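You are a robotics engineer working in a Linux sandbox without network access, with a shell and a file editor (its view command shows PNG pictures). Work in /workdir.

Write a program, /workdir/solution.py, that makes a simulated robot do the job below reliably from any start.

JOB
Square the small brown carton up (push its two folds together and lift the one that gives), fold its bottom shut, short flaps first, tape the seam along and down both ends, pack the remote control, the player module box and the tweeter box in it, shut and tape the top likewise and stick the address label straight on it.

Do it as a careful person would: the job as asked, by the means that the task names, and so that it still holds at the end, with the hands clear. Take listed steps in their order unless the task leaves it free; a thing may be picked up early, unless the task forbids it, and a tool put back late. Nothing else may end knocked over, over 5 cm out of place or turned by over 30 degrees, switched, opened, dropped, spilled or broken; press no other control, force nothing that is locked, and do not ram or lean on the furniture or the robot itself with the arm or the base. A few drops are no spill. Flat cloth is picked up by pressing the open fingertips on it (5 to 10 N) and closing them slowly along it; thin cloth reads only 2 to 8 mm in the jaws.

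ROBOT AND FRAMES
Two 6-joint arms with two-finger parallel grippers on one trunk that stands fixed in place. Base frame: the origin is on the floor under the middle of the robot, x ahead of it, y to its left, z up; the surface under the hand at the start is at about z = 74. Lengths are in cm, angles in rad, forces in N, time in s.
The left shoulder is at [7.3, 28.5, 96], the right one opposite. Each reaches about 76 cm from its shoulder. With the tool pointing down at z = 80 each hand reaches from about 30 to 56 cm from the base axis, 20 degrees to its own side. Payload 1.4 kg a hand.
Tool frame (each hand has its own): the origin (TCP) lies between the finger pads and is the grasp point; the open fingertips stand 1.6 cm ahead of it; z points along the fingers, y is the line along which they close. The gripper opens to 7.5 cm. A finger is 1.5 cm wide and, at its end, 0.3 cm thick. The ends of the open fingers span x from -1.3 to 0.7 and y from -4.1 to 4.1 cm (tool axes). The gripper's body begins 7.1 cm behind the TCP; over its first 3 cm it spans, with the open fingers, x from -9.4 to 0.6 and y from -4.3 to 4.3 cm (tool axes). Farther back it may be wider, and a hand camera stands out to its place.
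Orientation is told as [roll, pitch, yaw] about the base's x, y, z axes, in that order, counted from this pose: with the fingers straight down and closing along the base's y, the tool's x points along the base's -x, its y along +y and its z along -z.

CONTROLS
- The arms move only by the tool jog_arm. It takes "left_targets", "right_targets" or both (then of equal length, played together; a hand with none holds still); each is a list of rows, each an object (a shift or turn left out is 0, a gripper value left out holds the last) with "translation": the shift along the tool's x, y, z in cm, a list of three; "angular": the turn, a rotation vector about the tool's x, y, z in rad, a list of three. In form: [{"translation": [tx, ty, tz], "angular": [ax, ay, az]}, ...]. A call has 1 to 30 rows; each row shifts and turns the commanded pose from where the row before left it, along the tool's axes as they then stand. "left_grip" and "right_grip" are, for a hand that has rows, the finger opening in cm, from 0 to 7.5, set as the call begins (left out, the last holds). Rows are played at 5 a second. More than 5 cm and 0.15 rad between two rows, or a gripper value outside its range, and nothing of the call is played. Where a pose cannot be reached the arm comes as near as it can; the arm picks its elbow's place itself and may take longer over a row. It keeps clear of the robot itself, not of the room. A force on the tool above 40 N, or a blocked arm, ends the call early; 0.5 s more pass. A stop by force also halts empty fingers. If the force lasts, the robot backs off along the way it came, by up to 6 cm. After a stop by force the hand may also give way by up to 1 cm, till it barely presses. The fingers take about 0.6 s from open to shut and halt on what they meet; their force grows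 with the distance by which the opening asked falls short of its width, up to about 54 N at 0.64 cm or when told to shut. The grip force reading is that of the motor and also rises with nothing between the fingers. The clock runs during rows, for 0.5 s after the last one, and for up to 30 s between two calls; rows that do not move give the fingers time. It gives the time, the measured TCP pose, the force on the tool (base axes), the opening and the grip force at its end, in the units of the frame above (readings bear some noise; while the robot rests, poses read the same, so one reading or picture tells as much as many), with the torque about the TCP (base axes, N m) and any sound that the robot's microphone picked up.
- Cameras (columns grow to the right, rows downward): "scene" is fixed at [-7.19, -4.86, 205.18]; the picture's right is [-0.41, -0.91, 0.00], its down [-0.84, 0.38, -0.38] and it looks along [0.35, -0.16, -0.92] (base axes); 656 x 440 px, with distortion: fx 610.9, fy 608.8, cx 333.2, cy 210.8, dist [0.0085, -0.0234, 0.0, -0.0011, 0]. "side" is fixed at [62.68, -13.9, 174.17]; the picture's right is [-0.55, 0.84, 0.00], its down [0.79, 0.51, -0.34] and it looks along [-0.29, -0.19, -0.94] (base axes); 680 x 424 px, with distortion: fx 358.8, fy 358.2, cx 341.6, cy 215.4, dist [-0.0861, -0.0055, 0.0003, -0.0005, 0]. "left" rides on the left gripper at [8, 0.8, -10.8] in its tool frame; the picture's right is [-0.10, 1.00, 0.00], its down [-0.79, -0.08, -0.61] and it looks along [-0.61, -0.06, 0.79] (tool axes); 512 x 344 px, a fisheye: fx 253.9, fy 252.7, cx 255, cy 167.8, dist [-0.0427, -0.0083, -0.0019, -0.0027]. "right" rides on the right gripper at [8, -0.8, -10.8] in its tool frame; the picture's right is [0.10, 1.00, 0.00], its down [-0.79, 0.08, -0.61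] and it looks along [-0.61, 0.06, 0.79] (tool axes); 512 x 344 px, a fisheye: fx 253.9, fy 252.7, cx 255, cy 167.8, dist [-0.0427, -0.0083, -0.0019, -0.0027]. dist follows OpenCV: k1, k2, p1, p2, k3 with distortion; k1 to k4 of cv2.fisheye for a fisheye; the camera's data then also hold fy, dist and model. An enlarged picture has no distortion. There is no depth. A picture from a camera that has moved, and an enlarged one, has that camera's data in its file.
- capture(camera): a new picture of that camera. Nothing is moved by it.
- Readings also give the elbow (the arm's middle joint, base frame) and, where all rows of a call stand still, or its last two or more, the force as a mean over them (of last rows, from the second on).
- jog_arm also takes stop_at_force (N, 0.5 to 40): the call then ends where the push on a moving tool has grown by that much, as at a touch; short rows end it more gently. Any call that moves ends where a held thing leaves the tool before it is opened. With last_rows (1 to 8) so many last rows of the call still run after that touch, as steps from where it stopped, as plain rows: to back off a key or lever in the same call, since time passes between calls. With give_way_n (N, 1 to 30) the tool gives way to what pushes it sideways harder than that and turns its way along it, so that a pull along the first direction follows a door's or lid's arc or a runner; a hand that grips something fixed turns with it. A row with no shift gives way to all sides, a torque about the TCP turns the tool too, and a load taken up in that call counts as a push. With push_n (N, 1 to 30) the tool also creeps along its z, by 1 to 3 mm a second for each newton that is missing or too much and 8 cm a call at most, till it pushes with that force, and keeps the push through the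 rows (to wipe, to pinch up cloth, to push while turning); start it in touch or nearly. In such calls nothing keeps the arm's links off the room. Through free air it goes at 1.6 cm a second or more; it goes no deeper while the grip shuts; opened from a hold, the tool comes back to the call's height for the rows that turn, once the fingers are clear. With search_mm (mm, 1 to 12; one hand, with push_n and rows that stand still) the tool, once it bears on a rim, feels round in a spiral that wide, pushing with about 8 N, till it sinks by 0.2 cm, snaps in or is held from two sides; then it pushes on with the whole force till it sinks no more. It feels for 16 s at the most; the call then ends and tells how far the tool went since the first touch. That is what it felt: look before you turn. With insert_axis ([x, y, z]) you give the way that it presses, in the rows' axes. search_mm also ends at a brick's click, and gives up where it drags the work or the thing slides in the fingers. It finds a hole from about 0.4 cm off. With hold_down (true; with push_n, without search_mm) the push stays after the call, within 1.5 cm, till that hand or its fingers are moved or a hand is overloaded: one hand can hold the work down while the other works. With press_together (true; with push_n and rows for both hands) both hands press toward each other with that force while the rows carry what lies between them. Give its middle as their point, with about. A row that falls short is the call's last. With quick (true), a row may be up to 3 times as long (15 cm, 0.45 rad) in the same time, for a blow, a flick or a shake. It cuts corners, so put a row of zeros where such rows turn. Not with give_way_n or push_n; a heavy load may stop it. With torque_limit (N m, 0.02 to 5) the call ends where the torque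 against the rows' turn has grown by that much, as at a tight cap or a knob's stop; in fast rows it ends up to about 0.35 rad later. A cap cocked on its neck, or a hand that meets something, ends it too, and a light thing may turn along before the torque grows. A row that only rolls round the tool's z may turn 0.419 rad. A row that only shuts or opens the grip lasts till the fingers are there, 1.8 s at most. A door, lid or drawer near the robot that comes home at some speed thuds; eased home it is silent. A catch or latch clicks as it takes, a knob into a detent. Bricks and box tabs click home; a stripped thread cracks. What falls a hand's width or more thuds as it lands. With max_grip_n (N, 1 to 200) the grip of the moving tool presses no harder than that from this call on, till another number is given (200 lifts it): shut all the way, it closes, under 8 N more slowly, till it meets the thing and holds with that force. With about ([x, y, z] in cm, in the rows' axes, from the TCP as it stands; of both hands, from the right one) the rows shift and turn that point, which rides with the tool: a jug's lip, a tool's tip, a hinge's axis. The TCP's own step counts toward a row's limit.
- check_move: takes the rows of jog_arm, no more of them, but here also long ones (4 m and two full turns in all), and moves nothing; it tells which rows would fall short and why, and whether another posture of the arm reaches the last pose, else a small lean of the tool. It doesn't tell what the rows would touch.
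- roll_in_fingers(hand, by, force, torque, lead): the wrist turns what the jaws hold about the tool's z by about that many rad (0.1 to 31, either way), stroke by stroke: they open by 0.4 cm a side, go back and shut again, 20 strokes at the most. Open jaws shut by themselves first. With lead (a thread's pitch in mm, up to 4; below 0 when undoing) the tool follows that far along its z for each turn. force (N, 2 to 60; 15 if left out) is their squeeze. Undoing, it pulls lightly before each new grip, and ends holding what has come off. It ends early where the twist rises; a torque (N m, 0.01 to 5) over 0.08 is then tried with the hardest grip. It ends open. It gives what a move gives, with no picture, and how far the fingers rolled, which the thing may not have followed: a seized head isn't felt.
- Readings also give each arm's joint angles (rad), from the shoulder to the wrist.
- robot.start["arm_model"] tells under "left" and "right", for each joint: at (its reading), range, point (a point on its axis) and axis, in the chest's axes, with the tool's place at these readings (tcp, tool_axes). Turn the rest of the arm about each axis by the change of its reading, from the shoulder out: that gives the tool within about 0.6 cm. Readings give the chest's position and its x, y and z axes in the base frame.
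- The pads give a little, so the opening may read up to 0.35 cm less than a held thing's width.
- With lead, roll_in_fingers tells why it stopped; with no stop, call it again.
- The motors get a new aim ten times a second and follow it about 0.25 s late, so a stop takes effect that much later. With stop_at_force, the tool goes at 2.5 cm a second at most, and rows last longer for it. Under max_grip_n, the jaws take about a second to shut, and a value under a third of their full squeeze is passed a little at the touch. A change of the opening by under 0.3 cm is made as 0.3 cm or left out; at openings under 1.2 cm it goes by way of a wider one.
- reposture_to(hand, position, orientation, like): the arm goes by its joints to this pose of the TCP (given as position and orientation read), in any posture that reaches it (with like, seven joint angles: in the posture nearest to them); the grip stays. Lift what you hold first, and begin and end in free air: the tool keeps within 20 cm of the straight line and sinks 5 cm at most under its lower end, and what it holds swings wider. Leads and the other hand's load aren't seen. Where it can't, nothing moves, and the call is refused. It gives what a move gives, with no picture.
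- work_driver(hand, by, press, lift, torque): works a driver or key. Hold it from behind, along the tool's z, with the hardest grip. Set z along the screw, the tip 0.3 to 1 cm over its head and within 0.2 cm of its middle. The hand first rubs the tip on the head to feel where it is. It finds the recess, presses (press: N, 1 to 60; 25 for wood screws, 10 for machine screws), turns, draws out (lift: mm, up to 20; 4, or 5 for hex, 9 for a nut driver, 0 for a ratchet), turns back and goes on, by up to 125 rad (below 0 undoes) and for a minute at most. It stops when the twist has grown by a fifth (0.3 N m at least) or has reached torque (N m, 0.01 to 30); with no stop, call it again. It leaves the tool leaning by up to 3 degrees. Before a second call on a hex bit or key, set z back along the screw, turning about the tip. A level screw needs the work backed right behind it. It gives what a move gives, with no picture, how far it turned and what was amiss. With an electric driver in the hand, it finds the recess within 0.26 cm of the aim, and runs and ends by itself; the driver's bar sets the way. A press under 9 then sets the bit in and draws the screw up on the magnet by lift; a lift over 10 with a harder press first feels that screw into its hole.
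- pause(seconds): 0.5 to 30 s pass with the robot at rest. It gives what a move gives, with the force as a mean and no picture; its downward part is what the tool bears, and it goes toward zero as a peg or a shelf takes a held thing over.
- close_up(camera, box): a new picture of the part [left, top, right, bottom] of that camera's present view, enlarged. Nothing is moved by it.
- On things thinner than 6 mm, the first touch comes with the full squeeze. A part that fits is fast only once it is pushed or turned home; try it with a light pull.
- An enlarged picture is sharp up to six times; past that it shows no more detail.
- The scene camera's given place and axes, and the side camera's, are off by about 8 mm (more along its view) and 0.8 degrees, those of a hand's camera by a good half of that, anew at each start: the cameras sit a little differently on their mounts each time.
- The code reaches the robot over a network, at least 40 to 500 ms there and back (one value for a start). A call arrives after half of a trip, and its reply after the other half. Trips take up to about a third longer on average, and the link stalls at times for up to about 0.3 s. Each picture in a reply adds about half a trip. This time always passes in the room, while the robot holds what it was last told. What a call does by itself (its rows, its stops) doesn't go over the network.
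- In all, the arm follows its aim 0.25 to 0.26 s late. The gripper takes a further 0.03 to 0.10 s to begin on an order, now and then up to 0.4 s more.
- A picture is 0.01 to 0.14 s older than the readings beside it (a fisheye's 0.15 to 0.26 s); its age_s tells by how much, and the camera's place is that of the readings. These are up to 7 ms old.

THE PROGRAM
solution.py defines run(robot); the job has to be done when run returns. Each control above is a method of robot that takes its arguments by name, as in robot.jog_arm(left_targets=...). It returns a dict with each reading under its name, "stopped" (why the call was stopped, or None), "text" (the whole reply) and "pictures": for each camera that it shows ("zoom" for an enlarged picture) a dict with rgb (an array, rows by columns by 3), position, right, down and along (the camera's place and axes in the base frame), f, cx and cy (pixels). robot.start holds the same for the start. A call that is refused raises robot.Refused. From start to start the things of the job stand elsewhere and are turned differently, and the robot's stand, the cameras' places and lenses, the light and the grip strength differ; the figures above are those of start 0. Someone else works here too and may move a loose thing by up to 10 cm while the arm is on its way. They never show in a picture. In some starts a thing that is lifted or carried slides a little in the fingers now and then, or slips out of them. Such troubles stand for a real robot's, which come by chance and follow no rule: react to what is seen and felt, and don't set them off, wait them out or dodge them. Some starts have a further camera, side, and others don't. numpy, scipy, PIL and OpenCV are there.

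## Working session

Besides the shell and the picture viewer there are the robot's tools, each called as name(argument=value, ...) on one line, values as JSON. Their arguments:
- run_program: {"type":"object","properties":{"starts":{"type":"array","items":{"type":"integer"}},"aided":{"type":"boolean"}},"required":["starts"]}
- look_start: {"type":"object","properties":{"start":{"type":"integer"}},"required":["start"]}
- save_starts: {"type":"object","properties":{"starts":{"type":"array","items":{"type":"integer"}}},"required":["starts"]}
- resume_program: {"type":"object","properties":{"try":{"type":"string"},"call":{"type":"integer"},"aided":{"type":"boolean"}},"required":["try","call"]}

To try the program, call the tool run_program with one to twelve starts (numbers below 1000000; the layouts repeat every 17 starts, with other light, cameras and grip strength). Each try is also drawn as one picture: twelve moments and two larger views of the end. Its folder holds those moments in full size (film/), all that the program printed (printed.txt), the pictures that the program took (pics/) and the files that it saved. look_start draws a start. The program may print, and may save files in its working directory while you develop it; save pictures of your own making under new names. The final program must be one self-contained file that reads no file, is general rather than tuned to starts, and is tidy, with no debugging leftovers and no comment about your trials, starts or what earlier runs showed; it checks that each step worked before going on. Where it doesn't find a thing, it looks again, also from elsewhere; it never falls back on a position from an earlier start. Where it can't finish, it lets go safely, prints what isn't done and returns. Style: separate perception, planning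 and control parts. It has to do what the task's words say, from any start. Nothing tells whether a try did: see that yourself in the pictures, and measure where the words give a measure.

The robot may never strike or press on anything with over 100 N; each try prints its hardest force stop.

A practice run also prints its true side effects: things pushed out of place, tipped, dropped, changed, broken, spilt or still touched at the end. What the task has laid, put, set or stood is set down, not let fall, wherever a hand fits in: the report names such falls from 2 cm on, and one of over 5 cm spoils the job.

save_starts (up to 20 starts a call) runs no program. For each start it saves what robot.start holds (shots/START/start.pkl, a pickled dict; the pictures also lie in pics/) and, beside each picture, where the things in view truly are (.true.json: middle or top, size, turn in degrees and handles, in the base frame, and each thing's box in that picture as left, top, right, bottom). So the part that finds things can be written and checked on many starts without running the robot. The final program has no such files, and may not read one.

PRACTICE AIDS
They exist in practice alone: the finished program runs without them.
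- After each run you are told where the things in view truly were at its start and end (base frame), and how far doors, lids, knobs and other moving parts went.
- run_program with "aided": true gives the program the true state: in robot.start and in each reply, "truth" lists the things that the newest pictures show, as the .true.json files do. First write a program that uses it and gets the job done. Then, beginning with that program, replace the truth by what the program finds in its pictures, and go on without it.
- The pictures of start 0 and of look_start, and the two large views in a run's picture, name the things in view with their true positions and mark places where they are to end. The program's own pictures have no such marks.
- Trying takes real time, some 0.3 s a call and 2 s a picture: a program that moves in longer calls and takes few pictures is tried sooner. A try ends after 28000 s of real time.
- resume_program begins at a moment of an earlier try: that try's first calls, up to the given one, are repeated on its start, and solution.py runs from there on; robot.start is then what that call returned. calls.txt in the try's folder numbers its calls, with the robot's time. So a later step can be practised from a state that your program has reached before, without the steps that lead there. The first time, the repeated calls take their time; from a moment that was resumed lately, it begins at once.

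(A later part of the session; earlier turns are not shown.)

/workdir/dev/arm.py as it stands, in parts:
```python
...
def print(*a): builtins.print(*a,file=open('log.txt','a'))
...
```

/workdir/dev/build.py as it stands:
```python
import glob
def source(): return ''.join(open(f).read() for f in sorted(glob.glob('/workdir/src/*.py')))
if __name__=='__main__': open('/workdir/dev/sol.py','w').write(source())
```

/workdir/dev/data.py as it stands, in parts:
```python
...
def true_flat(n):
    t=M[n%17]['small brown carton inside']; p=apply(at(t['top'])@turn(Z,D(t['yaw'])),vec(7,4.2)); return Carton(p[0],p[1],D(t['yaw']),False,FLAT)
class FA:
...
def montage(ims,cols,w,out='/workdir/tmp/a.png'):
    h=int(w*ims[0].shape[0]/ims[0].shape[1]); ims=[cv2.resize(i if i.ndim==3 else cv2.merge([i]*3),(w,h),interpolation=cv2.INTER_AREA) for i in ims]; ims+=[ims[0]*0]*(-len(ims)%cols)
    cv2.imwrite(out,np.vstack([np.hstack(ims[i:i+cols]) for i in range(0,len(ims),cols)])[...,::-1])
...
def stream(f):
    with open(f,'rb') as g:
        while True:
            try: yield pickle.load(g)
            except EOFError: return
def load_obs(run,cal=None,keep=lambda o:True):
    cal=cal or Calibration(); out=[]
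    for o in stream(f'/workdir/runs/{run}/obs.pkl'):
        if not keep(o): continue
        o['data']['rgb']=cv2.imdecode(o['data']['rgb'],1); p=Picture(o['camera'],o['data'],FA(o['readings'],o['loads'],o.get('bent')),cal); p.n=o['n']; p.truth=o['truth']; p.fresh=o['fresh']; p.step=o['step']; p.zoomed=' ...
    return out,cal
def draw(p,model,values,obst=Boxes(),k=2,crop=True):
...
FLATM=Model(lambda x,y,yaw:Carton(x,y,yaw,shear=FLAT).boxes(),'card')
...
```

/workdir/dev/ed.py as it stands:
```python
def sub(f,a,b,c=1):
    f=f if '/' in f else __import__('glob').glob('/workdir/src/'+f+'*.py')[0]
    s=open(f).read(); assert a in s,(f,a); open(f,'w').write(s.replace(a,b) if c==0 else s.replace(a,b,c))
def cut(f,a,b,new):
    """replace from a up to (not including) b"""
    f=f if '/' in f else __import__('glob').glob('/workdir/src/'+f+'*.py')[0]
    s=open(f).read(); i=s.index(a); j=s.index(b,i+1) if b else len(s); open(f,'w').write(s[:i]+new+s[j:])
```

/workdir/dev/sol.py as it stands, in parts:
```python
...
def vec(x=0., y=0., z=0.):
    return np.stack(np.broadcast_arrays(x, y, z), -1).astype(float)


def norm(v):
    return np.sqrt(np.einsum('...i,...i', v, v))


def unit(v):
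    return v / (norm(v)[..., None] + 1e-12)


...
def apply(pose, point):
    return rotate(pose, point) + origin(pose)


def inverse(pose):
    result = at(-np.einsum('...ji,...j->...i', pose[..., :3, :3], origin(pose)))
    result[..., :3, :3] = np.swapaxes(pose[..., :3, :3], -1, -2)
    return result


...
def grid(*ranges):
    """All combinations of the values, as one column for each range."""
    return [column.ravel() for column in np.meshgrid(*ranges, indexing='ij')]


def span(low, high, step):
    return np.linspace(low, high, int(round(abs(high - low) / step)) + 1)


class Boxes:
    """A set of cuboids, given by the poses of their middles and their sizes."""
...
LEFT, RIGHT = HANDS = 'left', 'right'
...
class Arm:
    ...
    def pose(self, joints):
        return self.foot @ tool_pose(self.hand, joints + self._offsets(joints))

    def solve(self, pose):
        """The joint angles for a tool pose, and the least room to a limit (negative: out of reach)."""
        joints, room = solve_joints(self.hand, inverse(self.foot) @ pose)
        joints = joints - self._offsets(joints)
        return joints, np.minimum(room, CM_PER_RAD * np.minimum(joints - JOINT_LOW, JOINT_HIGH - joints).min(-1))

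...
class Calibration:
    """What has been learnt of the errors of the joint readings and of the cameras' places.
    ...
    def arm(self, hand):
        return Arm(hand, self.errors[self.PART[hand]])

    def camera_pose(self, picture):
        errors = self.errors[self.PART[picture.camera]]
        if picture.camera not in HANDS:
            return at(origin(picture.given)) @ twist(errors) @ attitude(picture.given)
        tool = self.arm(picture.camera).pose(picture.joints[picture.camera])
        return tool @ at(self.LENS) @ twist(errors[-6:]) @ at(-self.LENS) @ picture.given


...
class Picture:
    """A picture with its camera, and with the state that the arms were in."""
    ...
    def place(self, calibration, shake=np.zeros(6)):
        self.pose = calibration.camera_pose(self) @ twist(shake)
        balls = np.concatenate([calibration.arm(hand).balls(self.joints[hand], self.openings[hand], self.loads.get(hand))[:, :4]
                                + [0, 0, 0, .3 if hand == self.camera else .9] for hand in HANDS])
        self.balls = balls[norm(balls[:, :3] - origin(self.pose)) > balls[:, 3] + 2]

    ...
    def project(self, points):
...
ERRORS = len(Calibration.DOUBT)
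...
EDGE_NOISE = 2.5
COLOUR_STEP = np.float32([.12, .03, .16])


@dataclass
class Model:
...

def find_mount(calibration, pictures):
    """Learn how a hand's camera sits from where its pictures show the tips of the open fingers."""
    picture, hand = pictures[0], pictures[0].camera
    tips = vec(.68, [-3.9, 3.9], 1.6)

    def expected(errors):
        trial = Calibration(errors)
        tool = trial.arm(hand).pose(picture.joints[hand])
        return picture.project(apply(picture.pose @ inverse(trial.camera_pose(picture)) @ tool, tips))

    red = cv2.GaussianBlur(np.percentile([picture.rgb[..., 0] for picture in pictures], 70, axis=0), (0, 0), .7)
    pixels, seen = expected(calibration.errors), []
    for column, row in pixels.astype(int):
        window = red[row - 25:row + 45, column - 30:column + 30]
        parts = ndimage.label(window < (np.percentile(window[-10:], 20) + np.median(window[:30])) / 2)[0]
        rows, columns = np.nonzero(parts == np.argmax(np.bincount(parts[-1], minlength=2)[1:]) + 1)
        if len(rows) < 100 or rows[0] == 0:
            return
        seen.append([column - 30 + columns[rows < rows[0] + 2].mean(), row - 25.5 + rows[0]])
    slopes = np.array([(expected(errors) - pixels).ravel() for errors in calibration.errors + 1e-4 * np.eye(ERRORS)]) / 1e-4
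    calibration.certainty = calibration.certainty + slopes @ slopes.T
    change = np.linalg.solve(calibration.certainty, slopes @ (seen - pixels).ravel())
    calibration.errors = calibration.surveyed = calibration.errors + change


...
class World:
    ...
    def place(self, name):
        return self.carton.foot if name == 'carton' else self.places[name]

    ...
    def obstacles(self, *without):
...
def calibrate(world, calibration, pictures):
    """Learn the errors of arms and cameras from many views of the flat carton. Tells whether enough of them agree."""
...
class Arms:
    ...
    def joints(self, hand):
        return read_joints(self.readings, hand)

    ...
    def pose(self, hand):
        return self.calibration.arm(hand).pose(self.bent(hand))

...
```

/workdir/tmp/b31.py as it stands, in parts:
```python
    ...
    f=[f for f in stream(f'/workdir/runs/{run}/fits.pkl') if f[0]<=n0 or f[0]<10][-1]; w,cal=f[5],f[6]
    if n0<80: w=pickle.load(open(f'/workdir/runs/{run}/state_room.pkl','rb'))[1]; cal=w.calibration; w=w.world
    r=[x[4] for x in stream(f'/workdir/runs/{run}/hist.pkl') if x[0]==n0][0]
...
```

```bash
cd /workdir && cat src/d3_places.py | sed -n 1,180p; cat src/g2_things.py
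```

```text
# =============================================================================
# Planning: where on the table to work
# =============================================================================

ENOUGH = 2.2
# Where the carton is laid down when it is turned over, from the work spot: as a rule, and where room is scarce.
BEDS = shift(y=3), turn(Z, -.5), turn(Z, -.5) @ shift(-4)
# The strokes that turn the carton end for end: the angle reached, and the walls that are pinched.
HALF_TURN = (.87, 0), (2.27, -1), (np.pi, -2)


def best_place(calibration, candidates, likings, plans, obstacles, enough=ENOUGH, most=500):
    """The candidate with the best sum of its liking and of the least room that the plans for it leave.

    Where a plan is a list, the best of these ways counts.
    """
    best = -np.inf, None, None
    for number in np.argsort(-likings)[:most]:
        room, untried = enough, plans(candidates[number])
        while worth(room) + likings[number] > best[0] + .15 and (plan := next(untried, None)):
            room = min(room, max(choose(calibration, ways, obstacles)[1] for ways in (plan if isinstance(plan, list) else [plan])))
        if worth(room) + likings[number] > best[0] + .15:
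            best = worth(room) + likings[number], candidates[number], room
    if best[1] is None or best[2] < -1.5:
        raise Trouble('there is no place with enough room')
    return best[1]


def work_zone(spot):
    """The part of the table that the carton and the hands need at the work spot."""
    return standing(spot @ shift(y=1), vec(33, 29, 20))


def squaring_zone(carton, goal):
    zone = standing(goal, vec(44, 10, 20))
    for foot in blend(carton.foot, goal, [.33, .67, 1]):
        zone += standing(foot, vec(35, 24.5, 20))
    return zone


def footprint(calibration, ways, numbers):
    """The part of the table that is under the low parts of the hands on these ways, or under what they move."""
    points = []
    for hand, number in numbers.items():
        arm = calibration.arm(hand)
        balls = arm.balls(arm.solve(ways[hand].poses[number])[0], ways[hand].opening)
        points += [balls[balls[..., 2] - balls[..., 3] < TABLE_Z + 6][:, :2], ways[hand].swept[:, :2]]
    cells = 4 * np.unique(np.rint(np.concatenate(points) / 4), axis=0)
    return Boxes(shift(*cells.T, TABLE_Z + 3), [[7, 7, 8]] * len(cells))


def in_the_way(world, zone, moved=()):
    """The goods that reach into a zone. Those that have been moved out of it may graze it."""
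    return [name for name in world.goods() if zone.gap(bulk(name, world.places[name]).rim_points()).min() < .1 - (name in moved)]


def work_spot(calibration, world):
    """Where both hands can turn, shut and tape the carton, and where they can lay it down."""
    def plans(choice):
        spot, bed = choice
        upended = Carton(*planar(spot), upright=True, flaps=SHUT + OPEN)
        for name in BERTHS:
            yield [stowing(replace(upended, flaps=OPEN + SHUT), hand, name) for hand in HANDS]
        yield tipping(upended, bed)
        yield [raising(upended.rolled().placed(bed), spot, hand) for hand in HANDS]
        for shut in (replace(upended, flaps=SHUT + SHUT), upended):
            yield taping(shut)
            yield creasing(shut.folded({NEAR: 0}))
            yield tucking(shut.folded(dict(enumerate(OPEN))))
            yield creasing_far(shut.folded({NEAR: CREASED, FAR: 0}))
            yield closing_far(shut.folded({NEAR: .55, FAR: .8}))
            yield sliding(shut, spot @ turn(Z, .8), 0)
            yield holding(shut.folded({NEAR: 0, FAR: 0}))
            yield pressing(shut.folded({NEAR: .5}))
        yield truing(replace(upended, flaps=OPEN + OPEN), spot)

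    x, y, yaw = grid(span(28, 44, 2), span(-24, 0, 2), np.radians(span(-105, -80, 5)))
    spots, obstacles = on_table(x, y, yaw), world.obstacles('carton', *GOODS)
    rims = apply(spots[:, None], ring(12.5, 13, vec()) + Z)
    inset = world.inset(rims).min(1)
    fits = (inset > 0) & (obstacles.gap(rims).min(1) > 1)
    likings = .2 * np.minimum(inset, 5) - .04 * abs(x - 39) - .02 * abs(y + 12) - 2 * abs(yaw + 1.62)
    likings = likings[fits] - [.3 * len(in_the_way(world, work_zone(spot))) for spot in spots[fits]]
    return best_place(calibration, [(spot, spot @ bed) for bed in BEDS for spot in spots[fits]],
                      np.concatenate([likings - 2.5 * (bed is not BEDS[0]) for bed in BEDS]), plans, obstacles)


def squaring_spot(calibration, world, spot):
    """Where the flat carton is to lie so that both its folds are in reach; if possible, to be raised from there."""
    carton = world.carton

    def plans(choice):
        near, goal = choice
        tube = replace(carton, shear=QUARTER).placed(goal @ shift(-WIDTH / 2))
        yield squeezing(carton.placed(goal))
        yield [raising(tube, spot, hand) for hand in HANDS] if near else sliding(tube, tube.foot @ shift(5), 0)
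        yield bending(replace(carton, shear=.6).placed(goal @ shift(-1.2)))

    along, across, yaw = grid(span(-14, 14, 2), span(-6, 8, 2), np.radians(span(-40, 10, 10)))
    goals, obstacles = spot @ turn(Z, yaw) @ shift(along, across), world.obstacles('carton', *GOODS)
    rims = np.array([passing(carton.boxes().rim_points(), carton.foot, blend(carton.foot, goal, [1, .67, .33])) for goal in goals])
    fits = (world.inset(rims).min(1) > -3) & (obstacles.gap(rims).min(1) > 1)
    likings = -.04 * np.hypot(along - 7, across) - 1.2 * abs(yaw)
    likings = likings[fits] - [.3 * len(in_the_way(world, squaring_zone(carton, goal) + work_zone(spot))) for goal in goals[fits]]
    return best_place(calibration, list(product((True, False), goals[fits])), np.r_[likings, likings - 3], plans, obstacles)[1]


def raising_spot(calibration, world, spot):
    """From where a hand can raise the lying carton; if possible, from where it is."""
    carton, obstacles = world.carton, world.obstacles('carton', *GOODS)

    def plans(goal):
        yield [raising(carton.placed(goal), spot, hand) for hand in HANDS]
        if goal is not goals[0]:
            yield sliding(carton, goal, 0, obstacles)

    along, across, yaw = grid(span(-8, 8, 2), span(-3, 7, 2), np.radians(span(-30, 10, 10)))
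    goals = [carton.foot, *spot @ turn(Z, yaw) @ shift(along, across)]
    likings = np.r_[.5, -.04 * np.hypot(along, across - 3) - 1.2 * abs(yaw)]
    return best_place(calibration, goals, likings, plans, obstacles, 1)


def siding(calibration, world, name, zone, taker):
    """A hand that can move a thing out of a zone, and a place for it; with a taker, one for that hand to grasp it at."""
    place, obstacles = world.places[name], world.obstacles(name)
    rooms = {hand: choose(calibration, carrying(hand, name, place, place), obstacles)[1] for hand in HANDS}
    hands = [hand for hand in HANDS if rooms[hand] >= min(max(rooms.values()), 1)]

    def plans(choice):
        if taker:
            yield grasping(choice[1], taker, name)
        yield carrying(choice[0], name, place, choice[1])

    step = 2 if taker else 3
    goals = on_table(*grid(span(21, 69, step), span(-54, 42, step), span(0, 2.6, .52)))
    rims = passing(bulk(name, place).rim_points(), footing(name, place), [goals])
    room = np.minimum(np.minimum((obstacles + TRUNK).gap(rims), world.inset(rims) + .5), zone.gap(rims) + 1.5).min(1)
    if taker:
        room[calibration.arm(taker).solve(goals[:, None] @ packing_grip(name, symmetries(name)))[1].max(1) < .5] = 0
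    goals, room = goals[room > 2], room[room > 2]
    likings = np.concatenate([.5 * np.minimum(room, 6) - .01 * distance(place, goals)[0]
                              - .1 * abs(norm((origin(goals) - SHOULDER[hand])[:, :2]) - 40) for hand in hands])
    return best_place(calibration, list(product(hands, goals)), likings, plans, obstacles, min(max(rooms.values()), ENOUGH))


def gun_stand(calibration, world, zone, place):
    """Where the gun can be slid to from a place, so that the hand can take it the way that taping needs."""
    def plans(goal):
        yield taking_gun(goal)
        yield shifting_gun(place, goal)

    x, y, yaw = grid(span(-12, 16, 4), span(-16, 12, 4), span(-2, 2, .25))
    goals = shift(x, y) @ place @ at(HUB) @ turn(Z, yaw) @ at(-HUB)
    rims, obstacles = passing(bulk(GUN, place).rim_points(), place, [goals]), world.obstacles(GUN)
    fits = np.minimum((obstacles + TRUNK).gap(rims), world.inset(rims)).min(1) > 1
    likings = -.04 * np.hypot(x, y) - .4 * abs(yaw) - .5 * (np.hypot(x, y) + abs(yaw) > 0) - 5 * (zone.gap(rims).min(1) < 1)
    return best_place(calibration, goals[fits], likings[fits], plans, obstacles)


def righting_place(calibration, world):
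    """Where the fallen gun can be tipped over; else where it can be dragged for that, or at least into more room."""
    place, obstacles = world.places[GUN], world.obstacles(GUN)

    def plans(choice):
        kind, goal = choice
        if kind == 1:
            yield righting(goal, righted(goal, footing(GUN, goal)))
        yield righting(place, goal)

    x, y, yaw = grid(span(-15, 15, 5), span(-15, 15, 5), span(-2.4, 2.4, .4))
    feet = shift(x, y) @ footing(GUN, place) @ turn(Z, yaw)
    goals, kinds = np.concatenate([righted(place, feet), *[feet @ inverse(footing(GUN, place)) @ place] * 2]), np.repeat(range(3), len(feet))
    rims = passing(bulk(GUN, place).rim_points(), place, [goals])
    room = np.minimum((obstacles + TRUNK).gap(rims), world.inset(rims) - 1).min(1)
    likings = (.4 * np.minimum(room, 8) - np.tile(.04 * np.hypot(x, y) + .3 * abs(yaw), 3) - 4 * kinds
               - .2 * (kinds == 2) * abs(norm((origin(goals) - SHOULDER[RIGHT])[:, :2]) - 40))
    return best_place(calibration, list(zip(kinds[room > .5], goals[room > .5])), likings[room > .5], plans, obstacles, 1, 1500)[1]



# =============================================================================
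# The job: taking things and putting them down
# =============================================================================

GOODS_GRIP, GUN_GRIP, LABEL_GRIP = 12, 200, 15


def load_of(name, foot, opening):
    """A thing as a load in jaws so far open. A box that has tumbled may be held by other faces than usual."""
    if name == GUN:
        return Load(name, foot, HANDLE_WIDTH, place_balls(GUN_LYING, GUN_BALLS), GUN_WEIGHT, apply(GUN_LYING, GUN_BALANCE))
    length, _, height = size = GOODS[name][0]
    width = size[np.argmin(abs(size - opening))]
    return Load(name, foot, width, np.array([[x, 0, height / 2, 2.4] for x in (2 - length / 2, 0, length / 2 - 2)]), .8)


def pick_up(work, hand, name, plan, busy=False):
    """Take a thing by a plan, whose stages are returned. If it slides in the fingers, it is taken anew."""
    arms, places, blocked = work.arms, work.world.places, []
    for _ in range(4):
        stages = work.approach(name, lambda place: shunning(plan(place), blocked), busy=busy)
        expected, opening = places[name], arms.opening(hand)
        work.play(stages, lower=.25)
        work.glance(name, 0)
        if arms.miss(hand)[2] > .8:
            blocked.append(arms.aims[hand].pose)
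        elif distance(expected, places[name])[0] < 1.3:
            held = inverse(arms.aims[hand].pose) @ expected
            arms.loads[hand] = load_of(name, held, arms.shut(GUN_GRIP if name == GUN else GOODS_GRIP, hand))
            if arms.holds(hand):
                work.world.held.add(name)
                work.world.lost.discard(name)
                work.play(stages, lift=.4)
                if not has_slid(work.regard(hand), held):
                    return stages
                put_down(work, hand, expected, busy)
                continue
            work.release(hand, places[name], opening)
        work.play(stages, ready=1)
        work.review()
        work.world.lost.add(name)
        work.look(name, stay=busy)
    raise Trouble(f'the {name} cannot be picked up')


def has_slid(load, before):
    apart, turned = distance(inverse(before), inverse(load.pose))
    return max(apart, 8 * turned) > (1.3 if load.name == GUN else 2.4)


def put_down(work, hand, place, busy=False):
    work.go_to(laying(hand, work.regard(hand), place), {hand: 0}, busy)
    stages = chosen(laying(hand, work.regard(hand), place), {hand: 0})
    work.play(stages, set_down=.4)
    work.release(hand, place, work.arms.opening(hand) + 2.4)
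    work.play(stages, leave=.7)


def set_aside(work, name, zone=Boxes(), taker=None):
    hand, goal = siding(work.calibration, work.world, name, zone, taker)
    stages = pick_up(work, hand, name, lambda place: carrying(hand, name, place, goal))
    landing = stages['set_down'][hand][-1].pose @ work.arms.loads[hand].pose
    put_down(work, hand, goal @ turn(Z, np.pi * (landing[:3, 0] @ goal[:3, 0] < 0)) @ RESTS[name][rest_of(name, landing)])


def make_way(work, name, ways):
    """Set aside the one of the goods that most hinders these ways to work on a thing. Tells whether any did."""
    world = work.world
    numbers, free = choose(work.calibration, ways, world.obstacles(name, *GOODS))
    rooms = {other: work.room(ways, name, *GOODS.keys() - {other}) for other in world.goods() if other not in {name, *work.immovable}}
    if not rooms or min(rooms.values()) > min(free - .5, .5):
        return False
    hindrance, before = min(rooms, key=rooms.get), work.immovable
    work.immovable = before | {name, hindrance}
    set_aside(work, hindrance, footprint(work.calibration, ways, numbers) + work_zone(work.spot))
    work.immovable = before
    return True


def let_go(work):
    """Draw the hands back from whatever they touch, and put back what they still hold. A label has to stay in the hand."""
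    arms = work.arms
    for hand in HANDS:
        pose = arms.pose(hand)
        if hand in arms.loads and not arms.holds(hand):
            work.world.lost |= {arms.loads[hand].name} - {'label'}
            work.release(hand, on_table(*planar(pose @ arms.loads[hand].pose)), 2.5)
        arms.move({hand: [pose]}, .5)
        if hand not in arms.loads and .1 < arms.opening(hand) < 1:
            arms.grip({hand: 2.5})
    for hand in HANDS:
        work.play(work.plan(backing_off(hand, arms.pose(hand), arms.opening(hand))), leave=.5)
        arms.trim(hand)
    for hand, load in list(arms.loads.items()):
        if load.name != 'label':
            put_down(work, hand, work.world.places[load.name])
```

```bash
cd /workdir && cat src/g1_survey.py; grep -n "class Calibration" -A32 src/b_models.py; head -8 runs/072_start22/log.txt | cut -c1-150; cut -c1-130 runs/072_start22/log.txt | egrep "TROUBLE|==|TEXT|FAIL" | tail -12
```

```text
# =============================================================================
# The job: finding the things and calibrating the arms
# =============================================================================

def survey(work):
    world, eyes, arms, calibration = work.world, work.eyes, work.arms, work.calibration
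    find_table(world, list(eyes.first.values()))
    world.carton = Carton(0, 0, 0, shear=FLAT).placed(world.table @ shift(52, 20))
    work.seek('carton', list(eyes.first.values()))
    target, pictures = origin(world.carton.foot), []
    for hand in HANDS * 5:
        earlier = np.array([picture.joints[hand] for picture in pictures] + [arms.joints(hand)])

        def novelty(joints):
            return 2 * np.minimum(norm((joints[:, None] - earlier) * [1, 1, 1, 1.5, 1.5, .7]).min(1), 1.5)

        work.travel({hand: work.view(hand, target, 32, novelty)}, {hand: WIDE_OPEN})
        pictures += eyes.take(hand)
    around = work.look_around()
    for hand in HANDS:
        find_mount(calibration, [picture for picture in pictures + around if picture.camera == hand])
    if not calibrate(world, calibration, eyes.zoom(target, 26) + pictures):
        raise Trouble('the views of the carton do not agree')
    pictures = around + pictures[-4:]
    for picture in pictures:
        picture.place(calibration)
    find_table(world, pictures + list(eyes.first.values()))
    if 'leaflet' in world.places:
        recognise(world, 'leaflet', around, calibration)
    for name in (GUN, 'label', *BERTHS):
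        work.seek(name, pictures)
    world.clutter = find_clutter(world, pictures)
    work.gun_home = work.gun_stand = world.places[GUN]
0 == survey t=0 cpu=1
30 see tape * [-0.3 -0.8 -0.6]
30 see label * [-0.2 -1.5 -2]
30 see remot * [0.2 -1.1 -6.6]
30 see playe * [0.2 -1.8 -2.6]
30 see tweet * [-0.4 -1.7 30.8]
30 == room t=46 cpu=8
32 see tweet r [-0.3 -1.5 26.4]
1127 TROUBLE a move was stopped go_to:2459 travel:2516 follow:2278 _play:2356 _jog:2370 _give_up:2386
1476 TROUBLE the tape does not stick all along seal:3105
1573 == about1 t=2598 cpu=465
1613 == seal2 t=2655 cpu=471
1770 == up2 t=2906 cpu=501
1804 == pack1 t=2966 cpu=505
1856 == pack2 t=3021 cpu=514
1955 TROUBLE the player module box cannot be picked up pack:3132 set_aside:2711 pick_up:2693
2048 TROUBLE the player module box cannot be picked up pack:3132 set_aside:2711 pick_up:2693
2145 TROUBLE the player module box cannot be picked up pack:3132 set_aside:2711 pick_up:2693
2145 FAIL RuntimeError dev patience persist:3236
2145 == fail t=3220 cpu=545
```

```bash
cd /workdir && grep -n "class Calibration" -A34 src/*.py | cut -d- -f3- | cut -c1-170; sed -n 50,75p dev/data.py | cut -c1-200; cat > tmp/cal.py <<'E'
import sys; sys.path.insert(0,'dev')
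from data import *
np.set_printoptions(precision=1)
run=sys.argv[1]; n=int(run.split('start')[1])
w=pickle.load(open(f'runs/{run}/state_room.pkl','rb'))[1]; T=true_flat(n); c=w.world.carton
print('carton err',c.x-T.x,c.y-T.y,np.degrees(c.yaw-T.yaw))
for k,p in Calibration.PART.items(): print(k,(w.calibration.surveyed/Calibration.DOUBT)[p])
ps,_=load_obs(run,w.calibration,lambda o:0<o['n']<=30)
ps=[p for p in ps if p.zoomed]+[p for p in ps if p.camera in HANDS][:10]
for p in ps: p.place(w.calibration)
montage([draw(p,FLATM,[c.x,c.y,c.yaw],w.world.obstacles('carton')) for p in ps[:12]],4,330)
E
python3 tmp/cal.py 072_start22
```

```text
src/c1_pictures.py:7:class Calibration:
    """What has been learnt of the errors of the joint readings and of the cameras' places.

    An arm's own errors are followed by the shift and turn of its camera; a fixed camera has only those.
    Every sighting of a thing starts from the surveyed errors, and tunes them to the arms' present postures.
    """
    ARM_DOUBT = [.007, .006, .007, .07, .04, .045, .4, .3, .3, .25, .004, .004, .32, .32, .32, .006, .006, .006]
    CAMERA_DOUBT = [.8, .8, 1.1, .012, .012, .012]
    DOUBT = np.array(2 * ARM_DOUBT + 2 * CAMERA_DOUBT)
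    PART = {LEFT: slice(0, 18), RIGHT: slice(18, 36), 'scene': slice(36, 42), 'side': slice(42, 48)}
    LENS = vec(8, 0, -10.8)

    def __init__(self, errors=None):
        self.errors = self.surveyed = np.zeros(len(self.DOUBT)) if errors is None else errors
        self.certainty = np.diag(self.DOUBT ** -2)
        self.table_colours = {}

    def arm(self, hand):
        return Arm(hand, self.errors[self.PART[hand]])

    def camera_pose(self, picture):
        errors = self.errors[self.PART[picture.camera]]
        if picture.camera not in HANDS:
            return at(origin(picture.given)) @ twist(errors) @ attitude(picture.given)
        tool = self.arm(picture.camera).pose(picture.joints[picture.camera])
        return tool @ at(self.LENS) @ twist(errors[-6:]) @ at(-self.LENS) @ picture.given


def read_pose(readings, hand):
    pose = at(readings[hand + '_position'])
    pose[:3, :3] = Rotation.from_euler('xyz', readings[hand + '_orientation']).as_matrix()
    return pose @ posture()


def read_joints(readings, hand):
        if f.support>.4: e=f
    e=fit(FLATM,use,prior,start=e.mean); cal.errors=e.mean[:ERRORS]; cal.certainty=leading(e.certainty,ERRORS)
    for p in ps:
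        if p not in use: p.place(cal)
    return e,use
def wire(im,p,boxes,k=1,col=(0,255,0)):
    for P,s in zip(boxes.poses,boxes.sizes):
        for a in range(3):
            for u,v in product((-.5,.5),repeat=2):
                q=np.zeros((30,3)); q[:,a]=np.linspace(-.5,.5,30); q[:,(a+1)%3]=u; q[:,(a+2)%3]=v; w=apply(P,q*s); w=w[unit(w-origin(p.pose))@p.pose[:3,2]>.35]
                if len(w)>1: cv2.polylines(im,[np.int32(p.project(w)*k)],False,col,1,cv2.LINE_AA)
    return im
def plan_view(w,extra=(),title='',k=3):
    im=np.full((120*k,150*k,3),255,np.uint8); px=lambda P:np.int32(np.c_[(55-P[:,1])*k,(92-P[:,0])*k])
    cv2.fillPoly(im,[px(apply(w.table,np.array([[0,0,0],[200,0,0],[200,w.depth,0],[0,w.depth,0]])))],(240,228,210))
    def box(B,col,t=-1):
        for P,s in zip(B.poses,B.sizes):
            h=cv2.convexHull(px(apply(P,np.array(list(product((-.5,.5),repeat=3)))*s))); cv2.drawContours(im,[h],-1,col,t)
    if w.carton: box(w.carton.boxes(),(205,170,110))
    for nme,p in w.places.items(): box(bulk(nme,p),{'le':(180,180,180),'ta':(220,40,40),'la':(60,60,90),'re':(0,0,0),'pl':(0,160,0),'tw':(0,0,230)}[nme[:2]])
    box(TRUNK,(90,90,90),1)
    for B,col in extra: box(B,col,1)
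    cv2.putText(im,str(title),(5,20),0,.6,(0,0,0),2); return im
def true_carton(T,yaw=-QUARTER):
    """the Carton that the truth describes (needs both end walls)"""
    c=lambda k:np.array(T['C '+k]['centre']); sh=D(T['C right wall']['now'])
carton err -0.4997089824221099 -1.311257530310428 -1.220698770101738
left [-0.4 -0.5  0.7  0.4  0.3  0.7 -0.6 -0.3  2.1  0.6 -0.8 -0.1 -5.1  1.3  7.5  2.9  0.1 -4.4]
right [ 0.2 -0.4  0.1 -0.1 -0.5 -0.2  0.3  0.3 -2.4 -0.3 -0.5 -0.7 -0.8  0.6  0.4 -0.6 -0.7 -0.6]
scene [ 0.1  0.8 -0.7 -0.8 -0.4  0.1]
side [ 0.1 -0.   0.   0.2 -0.  -0.4]
```

View /workdir/tmp/a.png

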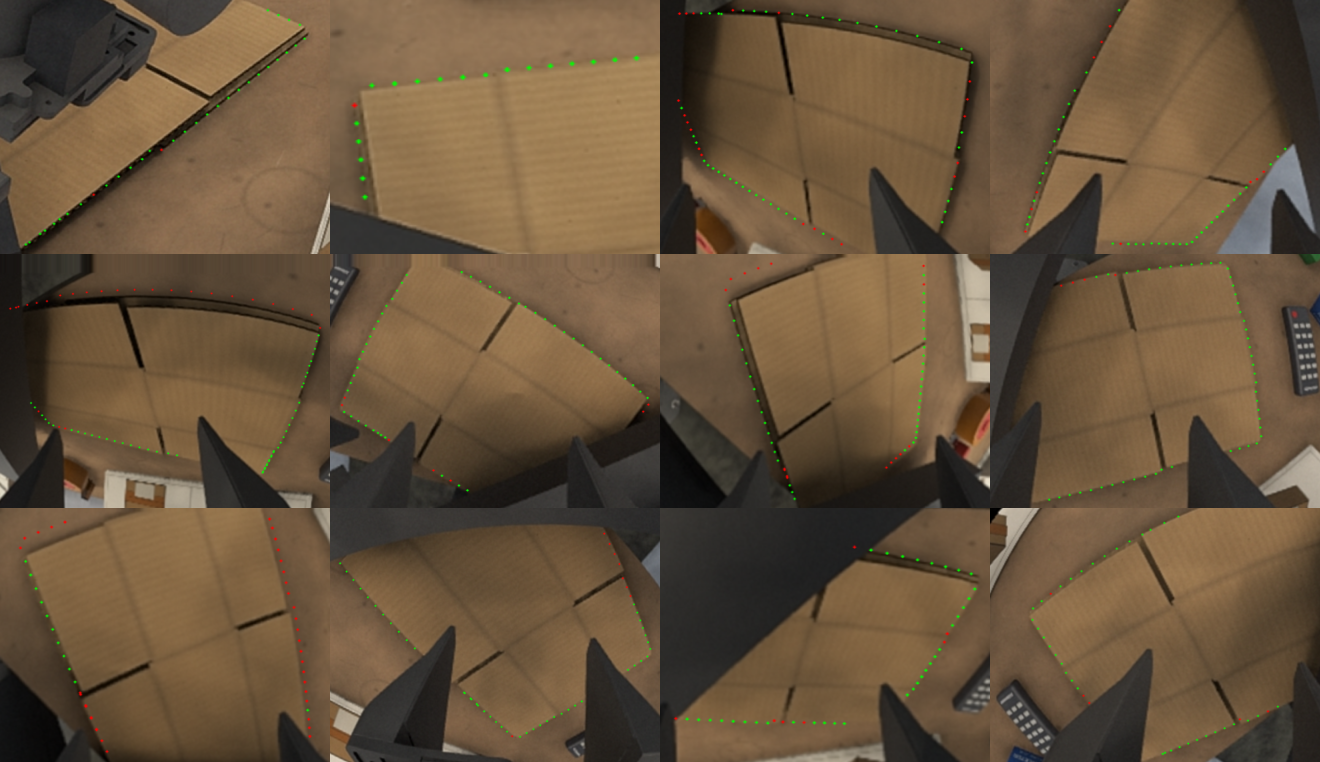

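```bash
cd /workdir && cat > tmp/mk_surveys.py <<'E'
import sys; sys.path.insert(0,'dev')
from data import *
seen={}
for f in sorted(glob.glob('runs/*/state_room.pkl'))[::-1]:
    run=f.split('/')[1]; n=int(run.split('start')[1])
    if n in seen or not os.path.exists(f'runs/{run}/obs.pkl'): continue
    os_=[]
    for o in stream(f'runs/{run}/obs.pkl'):
        if o['step'] not in('','survey'): break
        os_.append(o)
    if len(os_)>14: seen[n]=(run,os_)
pickle.dump(seen,open('tmp/surveys.pkl','wb')); print({n:(r[:3],len(o)) for n,(r,o) in sorted(seen.items())})
E
python3 tmp/mk_surveys.py; cat > tmp/fm.py <<'E'
import sys; sys.path.insert(0,'dev')
from data import *
np.set_printoptions(precision=1)
def pics(os_,cal):
    out=[]
    for o in os_:
        d=dict(o['data']); d['rgb']=cv2.imdecode(d['rgb'],1); p=Picture(o['camera'],d,FA(o['readings'],o['loads'],o.get('bent')),cal); p.n=o['n']; out.append(p)
    return out
def tip(red,column,row):
    window = red[row - 25:row + 45, column - 30:column + 30]
    parts = ndimage.label(window < (np.percentile(window[-10:], 20) + np.median(window[:30])) / 2)[0]
    rows, columns = np.nonzero(parts == np.argmax(np.bincount(parts[-1], minlength=2)[1:]) + 1)
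    if len(rows) < 100 or rows[0] == 0: return [np.nan]*2
    return [column - 30 + columns[rows < rows[0] + 2].mean(), row - 25.5 + rows[0]]
if __name__=='__main__':
  ims=[]
  for n,(run,os_) in sorted(pickle.load(open('tmp/surveys.pkl','rb')).items()):
    cal=Calibration(); ps=pics(os_,cal); out=[]
    for h in HANDS:
        P=[p for p in ps if p.camera==h and p.n>0][:6]; p=P[0]
        px=p.project(apply(cal.arm(h).pose(p.joints[h]),vec(.68,[-3.9,3.9],1.6)))
        g=lambda red:np.array([tip(cv2.GaussianBlur(red,(0,0),.7),*q) for q in px.astype(int)])-px
        a=g(np.percentile([p.rgb[...,0] for p in P],70,axis=0)); each=np.array([g(np.float64(p.rgb[...,0])) for p in P]); m=np.nanmedian(each,0)
        ok=(norm(each-m)<2).sum(0)
        if not abs(a-m).max()<1.5 or ok.min()<4: out+=[h[0],a.ravel(),m.ravel(),ok]
        if n==22 and h==LEFT: ims=[p.rgb[int(q[1])-25:int(q[1])+45,int(q[0])-30:int(q[0])+30] for q in px for p in P]
    if out: print(n,*out)
  montage(ims,6,120)
E
python3 tmp/fm.py
```

```text
{0: ('069', 20), 1: ('071', 22), 2: ('069', 20), 3: ('069', 20), 4: ('071', 22), 5: ('071', 22), 6: ('072', 22), 7: ('069', 20), 8: ('072', 22), 9: ('069', 20), 10: ('071', 22), 11: ('071', 22), 12: ('071', 22), 13: ('069', 20), 14: ('069', 20), 15: ('072', 22), 16: ('072', 22), 17: ('071', 22), 19: ('072', 22), 20: ('072', 22), 22: ('072', 22), 24: ('072', 22), 26: ('072', 22), 30: ('072', 22), 31: ('071', 22), 34: ('072', 22), 48: ('072', 22)}
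1 l [-8.1  2.7 -5.   2.8] [-7.9  1.7 -5.   2.8] [2 4] r [-6.2 -6.9 -4.3 -7.1] [-6.  -6.9 -3.8 -7.1] [5 2]
2 l [-3.3 -6.4  4.3 -7.3] [-2.9 -6.4  4.  -7.3] [3 4]
4 l [-0.9  6.  -5.8  5.3] [-0.6  6.  -5.8  5.3] [3 6]
5 l [ 0.9 -0.1  3.4  0.2] [ 0.9 -0.1  3.4  0.2] [3 5]
9 r [-0.5  2.9  7.   2.9] [-0.6  1.9  6.8  2.9] [5 2]
11 l [ 5.4  0.4 -1.7  0.6] [ 5.2  0.4 -1.9  0.6] [3 5] r [ 2.4 11.4 -1.9 12.6] [ 2.4 11.4 27.8  6.6] [4 1]
14 l [-4.5  3.9  2.7  3.2] [-4.   3.9  2.7  3.2] [2 5]
15 l [-8.4  2.  -2.3  2.1] [-7.9  2.  -2.5  2.1] [3 2]
16 r [-7.7  8.4 -8.2  9.2] [-7.8  8.4 -8.4  9.2] [6 3]
17 l [-1.9  3.5 -8.   3.4] [-2.2  0.5 -8.   3.4] [0 5] r [-2.1 11.8 28.3  0.5] [-2.2  9.8  8.4  3.5] [0 0]
19 r [-6.7 -3.3 -9.9 -3.2] [-7.1 -3.3 -9.9 -3.2] [6 3]
22 l [-30.1 -12.3   9.5   4.8] [3.3 5.7 9.8 5.3] [1 5] r [-5.2 -4.7 -2.7 -3.7] [-5.2 -4.7 -2.5 -8.2] [3 0]
24 l [-8.5 -0.2 -4.1  0.1] [-8.3  0.8 -4.1 -0.4] [4 3] r [ -4.8 -11.7  -3.1 -10.6] [ -4.9 -10.7  -2.6  -3.6] [4 0]
26 l [-5.6 -0.9  4.9 -3.8] [-5.6 -0.9  4.7 -6.3] [4 0] r [-4.3 -3.7 -6.6 -4.8] [-4.3 -3.7 -6.6 -4.8] [6 2]
30 l [11.1  6.7  5.8  7.8] [11.   6.7  5.5  7.8] [3 6]
31 l [4.5 0.2 2.7 1.6] [2.2 0.2 2.7 1.6] [1 6]
34 l [-0.3  6.   1.7  5.3] [5.6 1.5 1.7 5.3] [0 4]
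48 l [-4.5 10.3 -5.9 10.5] [-3.8 10.8 -5.7 10.5] [2 5]
```

```bash
cd /workdir && cat > tmp/fm2.py <<'E'
import sys; sys.path.insert(0,'tmp')
from fm import *
S=pickle.load(open('tmp/surveys.pkl','rb')); ims=[]
for n,h in ((6,LEFT),(6,RIGHT),(22,LEFT),(17,RIGHT),(26,LEFT),(24,RIGHT)):
    cal=Calibration(); P=[p for p in pics(S[n][1],cal) if p.camera==h and p.n>0][:6]; p=P[0]; tool=cal.arm(h).pose(p.joints[h])
    for sd in (-1,1):
        z,y=np.meshgrid(np.arange(3.6,-4.4,-.05),np.arange(1.4,6.4,.05),indexing='ij')
        px=np.float32(p.project(apply(tool,vec(.68,sd*y,z))))
        W=np.array([cv2.remap(cv2.GaussianBlur(np.log(np.float32(p.rgb[...,0])+20),(0,0),.8),px,None,cv2.INTER_LINEAR) for p in P])
        g=np.gradient(W,axis=2); ims+=[u8(W.mean(0),3.3,5.4),u8(np.tanh(g/.04).mean(0),-1,1)]
montage(ims,12,100)
E
python3 tmp/fm2.py
```

```text
(no output)
```

View /workdir/tmp/a.png

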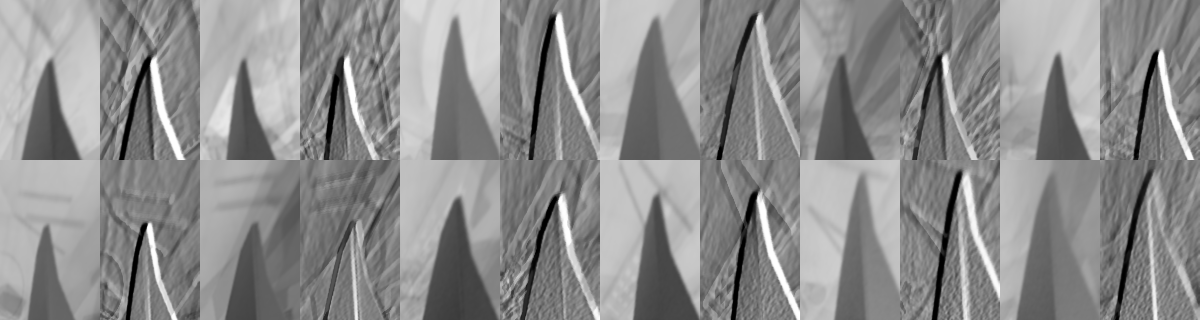

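```bash
cd /workdir && grep -n "^def grid\|^def span\|^def pick" -A3 src/*.py | cut -d- -f3- | grep -v '^$' | cut -c1-160; cat > tmp/fm3.py <<'E'
import sys; sys.path.insert(0,'tmp')
from fm import *
from scipy.optimize import minimize
S=pickle.load(open('tmp/surveys.pkl','rb')); C=[]
for n in sorted(S):
  for h in HANDS:
    cal=Calibration(); P=[p for p in pics(S[n][1],cal) if p.camera==h and p.n>0][:6]; p=P[0]; tool=cal.arm(h).pose(p.joints[h])
    px=p.project(apply(tool,vec(.68,[-3.9,3.9],1.6)))
    old=np.array([tip(cv2.GaussianBlur(np.percentile([p.rgb[...,0] for p in P],70,axis=0),(0,0),.7),*q) for q in px.astype(int)])-px
    reds=[np.sqrt(cv2.GaussianBlur(np.float32(p.rgb[...,0]),(0,0),1)) for p in P]
    for sd,o in zip((-1,1),old): C.append((n,h,sd,p,tool,reds,o))
def score(c,O,shifts):
    n,h,sd,p,tool,reds,o=c
    outline=p.project(apply(tool,vec(.68,sd*O[:,0],O[:,1])))[::sd]
    points=shifts[:,None]+np.concatenate(np.linspace(outline[:-1],outline[1:],10,axis=1))
    out=np.repeat(unit(np.diff(outline,axis=0))[:,::-1]*[1,-1],10,0)
    return sum(np.maximum(np.subtract(*(cv2.remap(red,np.float32(points+s*out),None,cv2.INTER_LINEAR) for s in (1,-1))),0).sum(1) for red in reds)
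O=np.array([[2.6,-2.8],[3.2,-.2],[3.78,1.55],[4.02,1.55],[4.45,-1],[5.2,-2.8]])
good=[c for c in C if norm(c[6])<16]
sh=np.stack(grid(span(-2,2,.5),span(-2,2,.5)),-1)
for it in range(2):
    at_=[c[6]+sh[np.argmax(score(c,O,c[6]+sh))]*it for c in good]
    free=np.ones((6,2),bool); free[[0,5],1]=0
    def mk(v): A=O.copy(); A[free]=v; return A
    O=mk(minimize(lambda v:-sum(score(c,mk(v),a[None])[0] for c,a in zip(good,at_)),O[free],method='Powell',bounds=[(x-.4,x+.4) for x in O[free]],options=dict(maxiter=3)).x); print(O.round(2).tolist())
sh=np.stack(grid(span(-22,22,.5),span(-22,22,.5)),-1); E=[]
for c in C:
    s=sh[np.argmax(score(c,O,sh))]; E.append((s-c[6])*[c[2],1])
    if norm(s-c[6])>2.2: print(c[:3],s,c[6])
E=np.array(E); E=E[norm(E)<5]; print(E.mean(0),E.std(0))
E
python3 tmp/fm3.py
```

```text
src/a_geometry.py:119:def grid(*ranges):
    """All combinations of the values, as one column for each range."""
    return [column.ravel() for column in np.meshgrid(*ranges, indexing='ij')]
src/a_geometry.py:124:def span(low, high, step):
    return np.linspace(low, high, int(round(abs(high - low) / step)) + 1)
src/c1_pictures.py:152:def pick(image, pixels):
    """The nearest pixels' values; outside the image, those of its border."""
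    columns = np.clip(pixels[..., 0] + .5, 0, image.shape[1] - 1).astype(np.int32)
    return image[np.clip(pixels[..., 1] + .5, 0, image.shape[0] - 1).astype(np.int32), columns]
src/g2_things.py:19:def pick_up(work, hand, name, plan, busy=False):
    """Take a thing by a plan, whose stages are returned. If it slides in the fingers, it is taken anew."""
    arms, places, blocked = work.arms, work.world.places, []
    for _ in range(4):
[[2.58, -2.8], [3.16, -0.03], [3.8, 1.55], [3.97, 1.55], [4.44, -0.98], [5.15, -2.8]]
[[2.59, -2.8], [3.27, 0.23], [3.78, 1.53], [3.98, 1.55], [4.42, -1.0], [5.17, -2.8]]
(8, 'left', -1) [-10.5 -20.5] [-10.4 -17.1]
(17, 'right', 1) [ 8.  10.5] [28.3  0.5]
(22, 'left', -1) [5. 6.] [-30.1 -12.3]
[ 0.2 -0.1] [0.6 0.7]
```

```bash
cd /workdir && python3 - <<'E'
import sys; sys.path.insert(0,'dev')
from ed import *
cut('c3','def find_mount',None,'''def dark_shape(pictures, outline):
    """By how many pixels a dark shape, the same in all pictures, lies off its expected outline, which runs clockwise."""
    shifts = np.stack(grid(span(-28, 28, .5), span(-28, 28, .5)), -1)
    points = shifts[:, None] + np.concatenate(np.linspace(outline[:-1], outline[1:], 10, axis=1))
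    outward, contrast = np.repeat(unit(np.diff(outline, axis=0))[:, ::-1] * [1, -1], 10, 0), 0
    for picture in pictures:
        red = np.sqrt(cv2.GaussianBlur(np.float32(picture.rgb[..., 0]), (0, 0), 1))
        outside, inside = (cv2.remap(red, np.float32(points + side * outward), None, cv2.INTER_LINEAR) for side in (1, -1))
        contrast += np.maximum(outside - inside, 0).sum(1)
    return shifts[np.argmax(contrast)]


def find_mount(calibration, pictures):
    """Learn how a hand's camera sits from where its pictures show the open fingers."""
    picture, hand = pictures[0], pictures[0].camera
    fingers = np.array([FINGER_OUTLINE[::-1] * [1, -1, 1], FINGER_OUTLINE])

    def expected(errors):
        trial = Calibration(errors)
        tool = trial.arm(hand).pose(picture.joints[hand])
        return picture.project(apply(picture.pose @ inverse(trial.camera_pose(picture)) @ tool, fingers))

    outlines = expected(calibration.errors)
    shifts = np.ravel([dark_shape(pictures, outline) for outline in outlines])
    slopes = np.array([(expected(errors) - outlines)[:, 2].ravel() for errors in calibration.errors + 1e-4 * np.eye(ERRORS)]) / 1e-4
    calibration.certainty = calibration.certainty + slopes @ slopes.T
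    calibration.errors = calibration.surveyed = calibration.errors + np.linalg.solve(calibration.certainty, slopes @ shifts)
''')
sub('c3',"COLOUR_STEP = np.float32([.12, .03, .16])\n","COLOUR_STEP = np.float32([.12, .03, .16])\n# An open finger's end as the hand's camera sees it, in the tool's frame.\nFINGER_OUTLINE = vec(.68, [2.6, 3.28, 3.79, 3.99, 4.43, 5.18], [-2.8, .23, 1.54, 1.55, -1, -2.8])\n")
E
python3 dev/build.py; cat > dev/calall.py <<'E'
"""calibration offline on all recorded surveys (tmp/mk_surveys.py)"""
import sys; sys.path.insert(0,'/workdir/tmp')
from fm import *
from multiprocessing import Pool
S=pickle.load(open('/workdir/tmp/surveys.pkl','rb'))
def one(n):
    run,os_=S[n]; cal=Calibration(); ps=pics(os_,cal); w=pickle.load(open(f'/workdir/runs/{run}/state_room.pkl','rb'))[1].world; T=true_flat(n)
    w.places={k:v for k,v in w.places.items() if k=='leaflet'}; w.clutter=Boxes(); w.lost=set(); c0=w.carton
    hp=[p for p in ps if p.camera in HANDS and p.n>0][:12]
    for h in HANDS: find_mount(cal,[p for p in hp if p.camera==h])
    ok=calibrate(w,cal,[p for p in ps if p.zoomed]+hp[:10]); c=w.carton; z=cal.surveyed/Calibration.DOUBT
    return f"{n} {ok:d} {np.array([c.x-T.x,c.y-T.y,np.degrees(c.yaw-T.yaw)])} was {np.hypot(c0.x-T.x,c0.y-T.y):.1f} max {abs(z).max():.1f}@{abs(z).argmax()}".replace('  ',' ')
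with Pool(2) as p: print('; '.join(p.map(one,sorted(S))))
E
OMP_NUM_THREADS=1 python3 dev/calall.py
```

```text
multiprocessing.pool.RemoteTraceback: 
"""
Traceback (most recent call last):
  File "/workdir/dev/calall.py", line 11, in one
    ok=calibrate(w,cal,[p for p in ps if p.zoomed]+hp[:10]); c=w.carton; z=cal.surveyed/Calibration.DOUBT
                                         ^^^^^^^^
AttributeError: 'Picture' object has no attribute 'zoomed'
"""

The above exception was the direct cause of the following exception:

Traceback (most recent call last):
  File "/workdir/dev/calall.py", line 13, in <module>
    with Pool(2) as p: print('; '.join(p.map(one,sorted(S))))
                                       ~~~~~^^^^^^^^^^^^^^^
AttributeError: 'Picture' object has no attribute 'zoomed'
```

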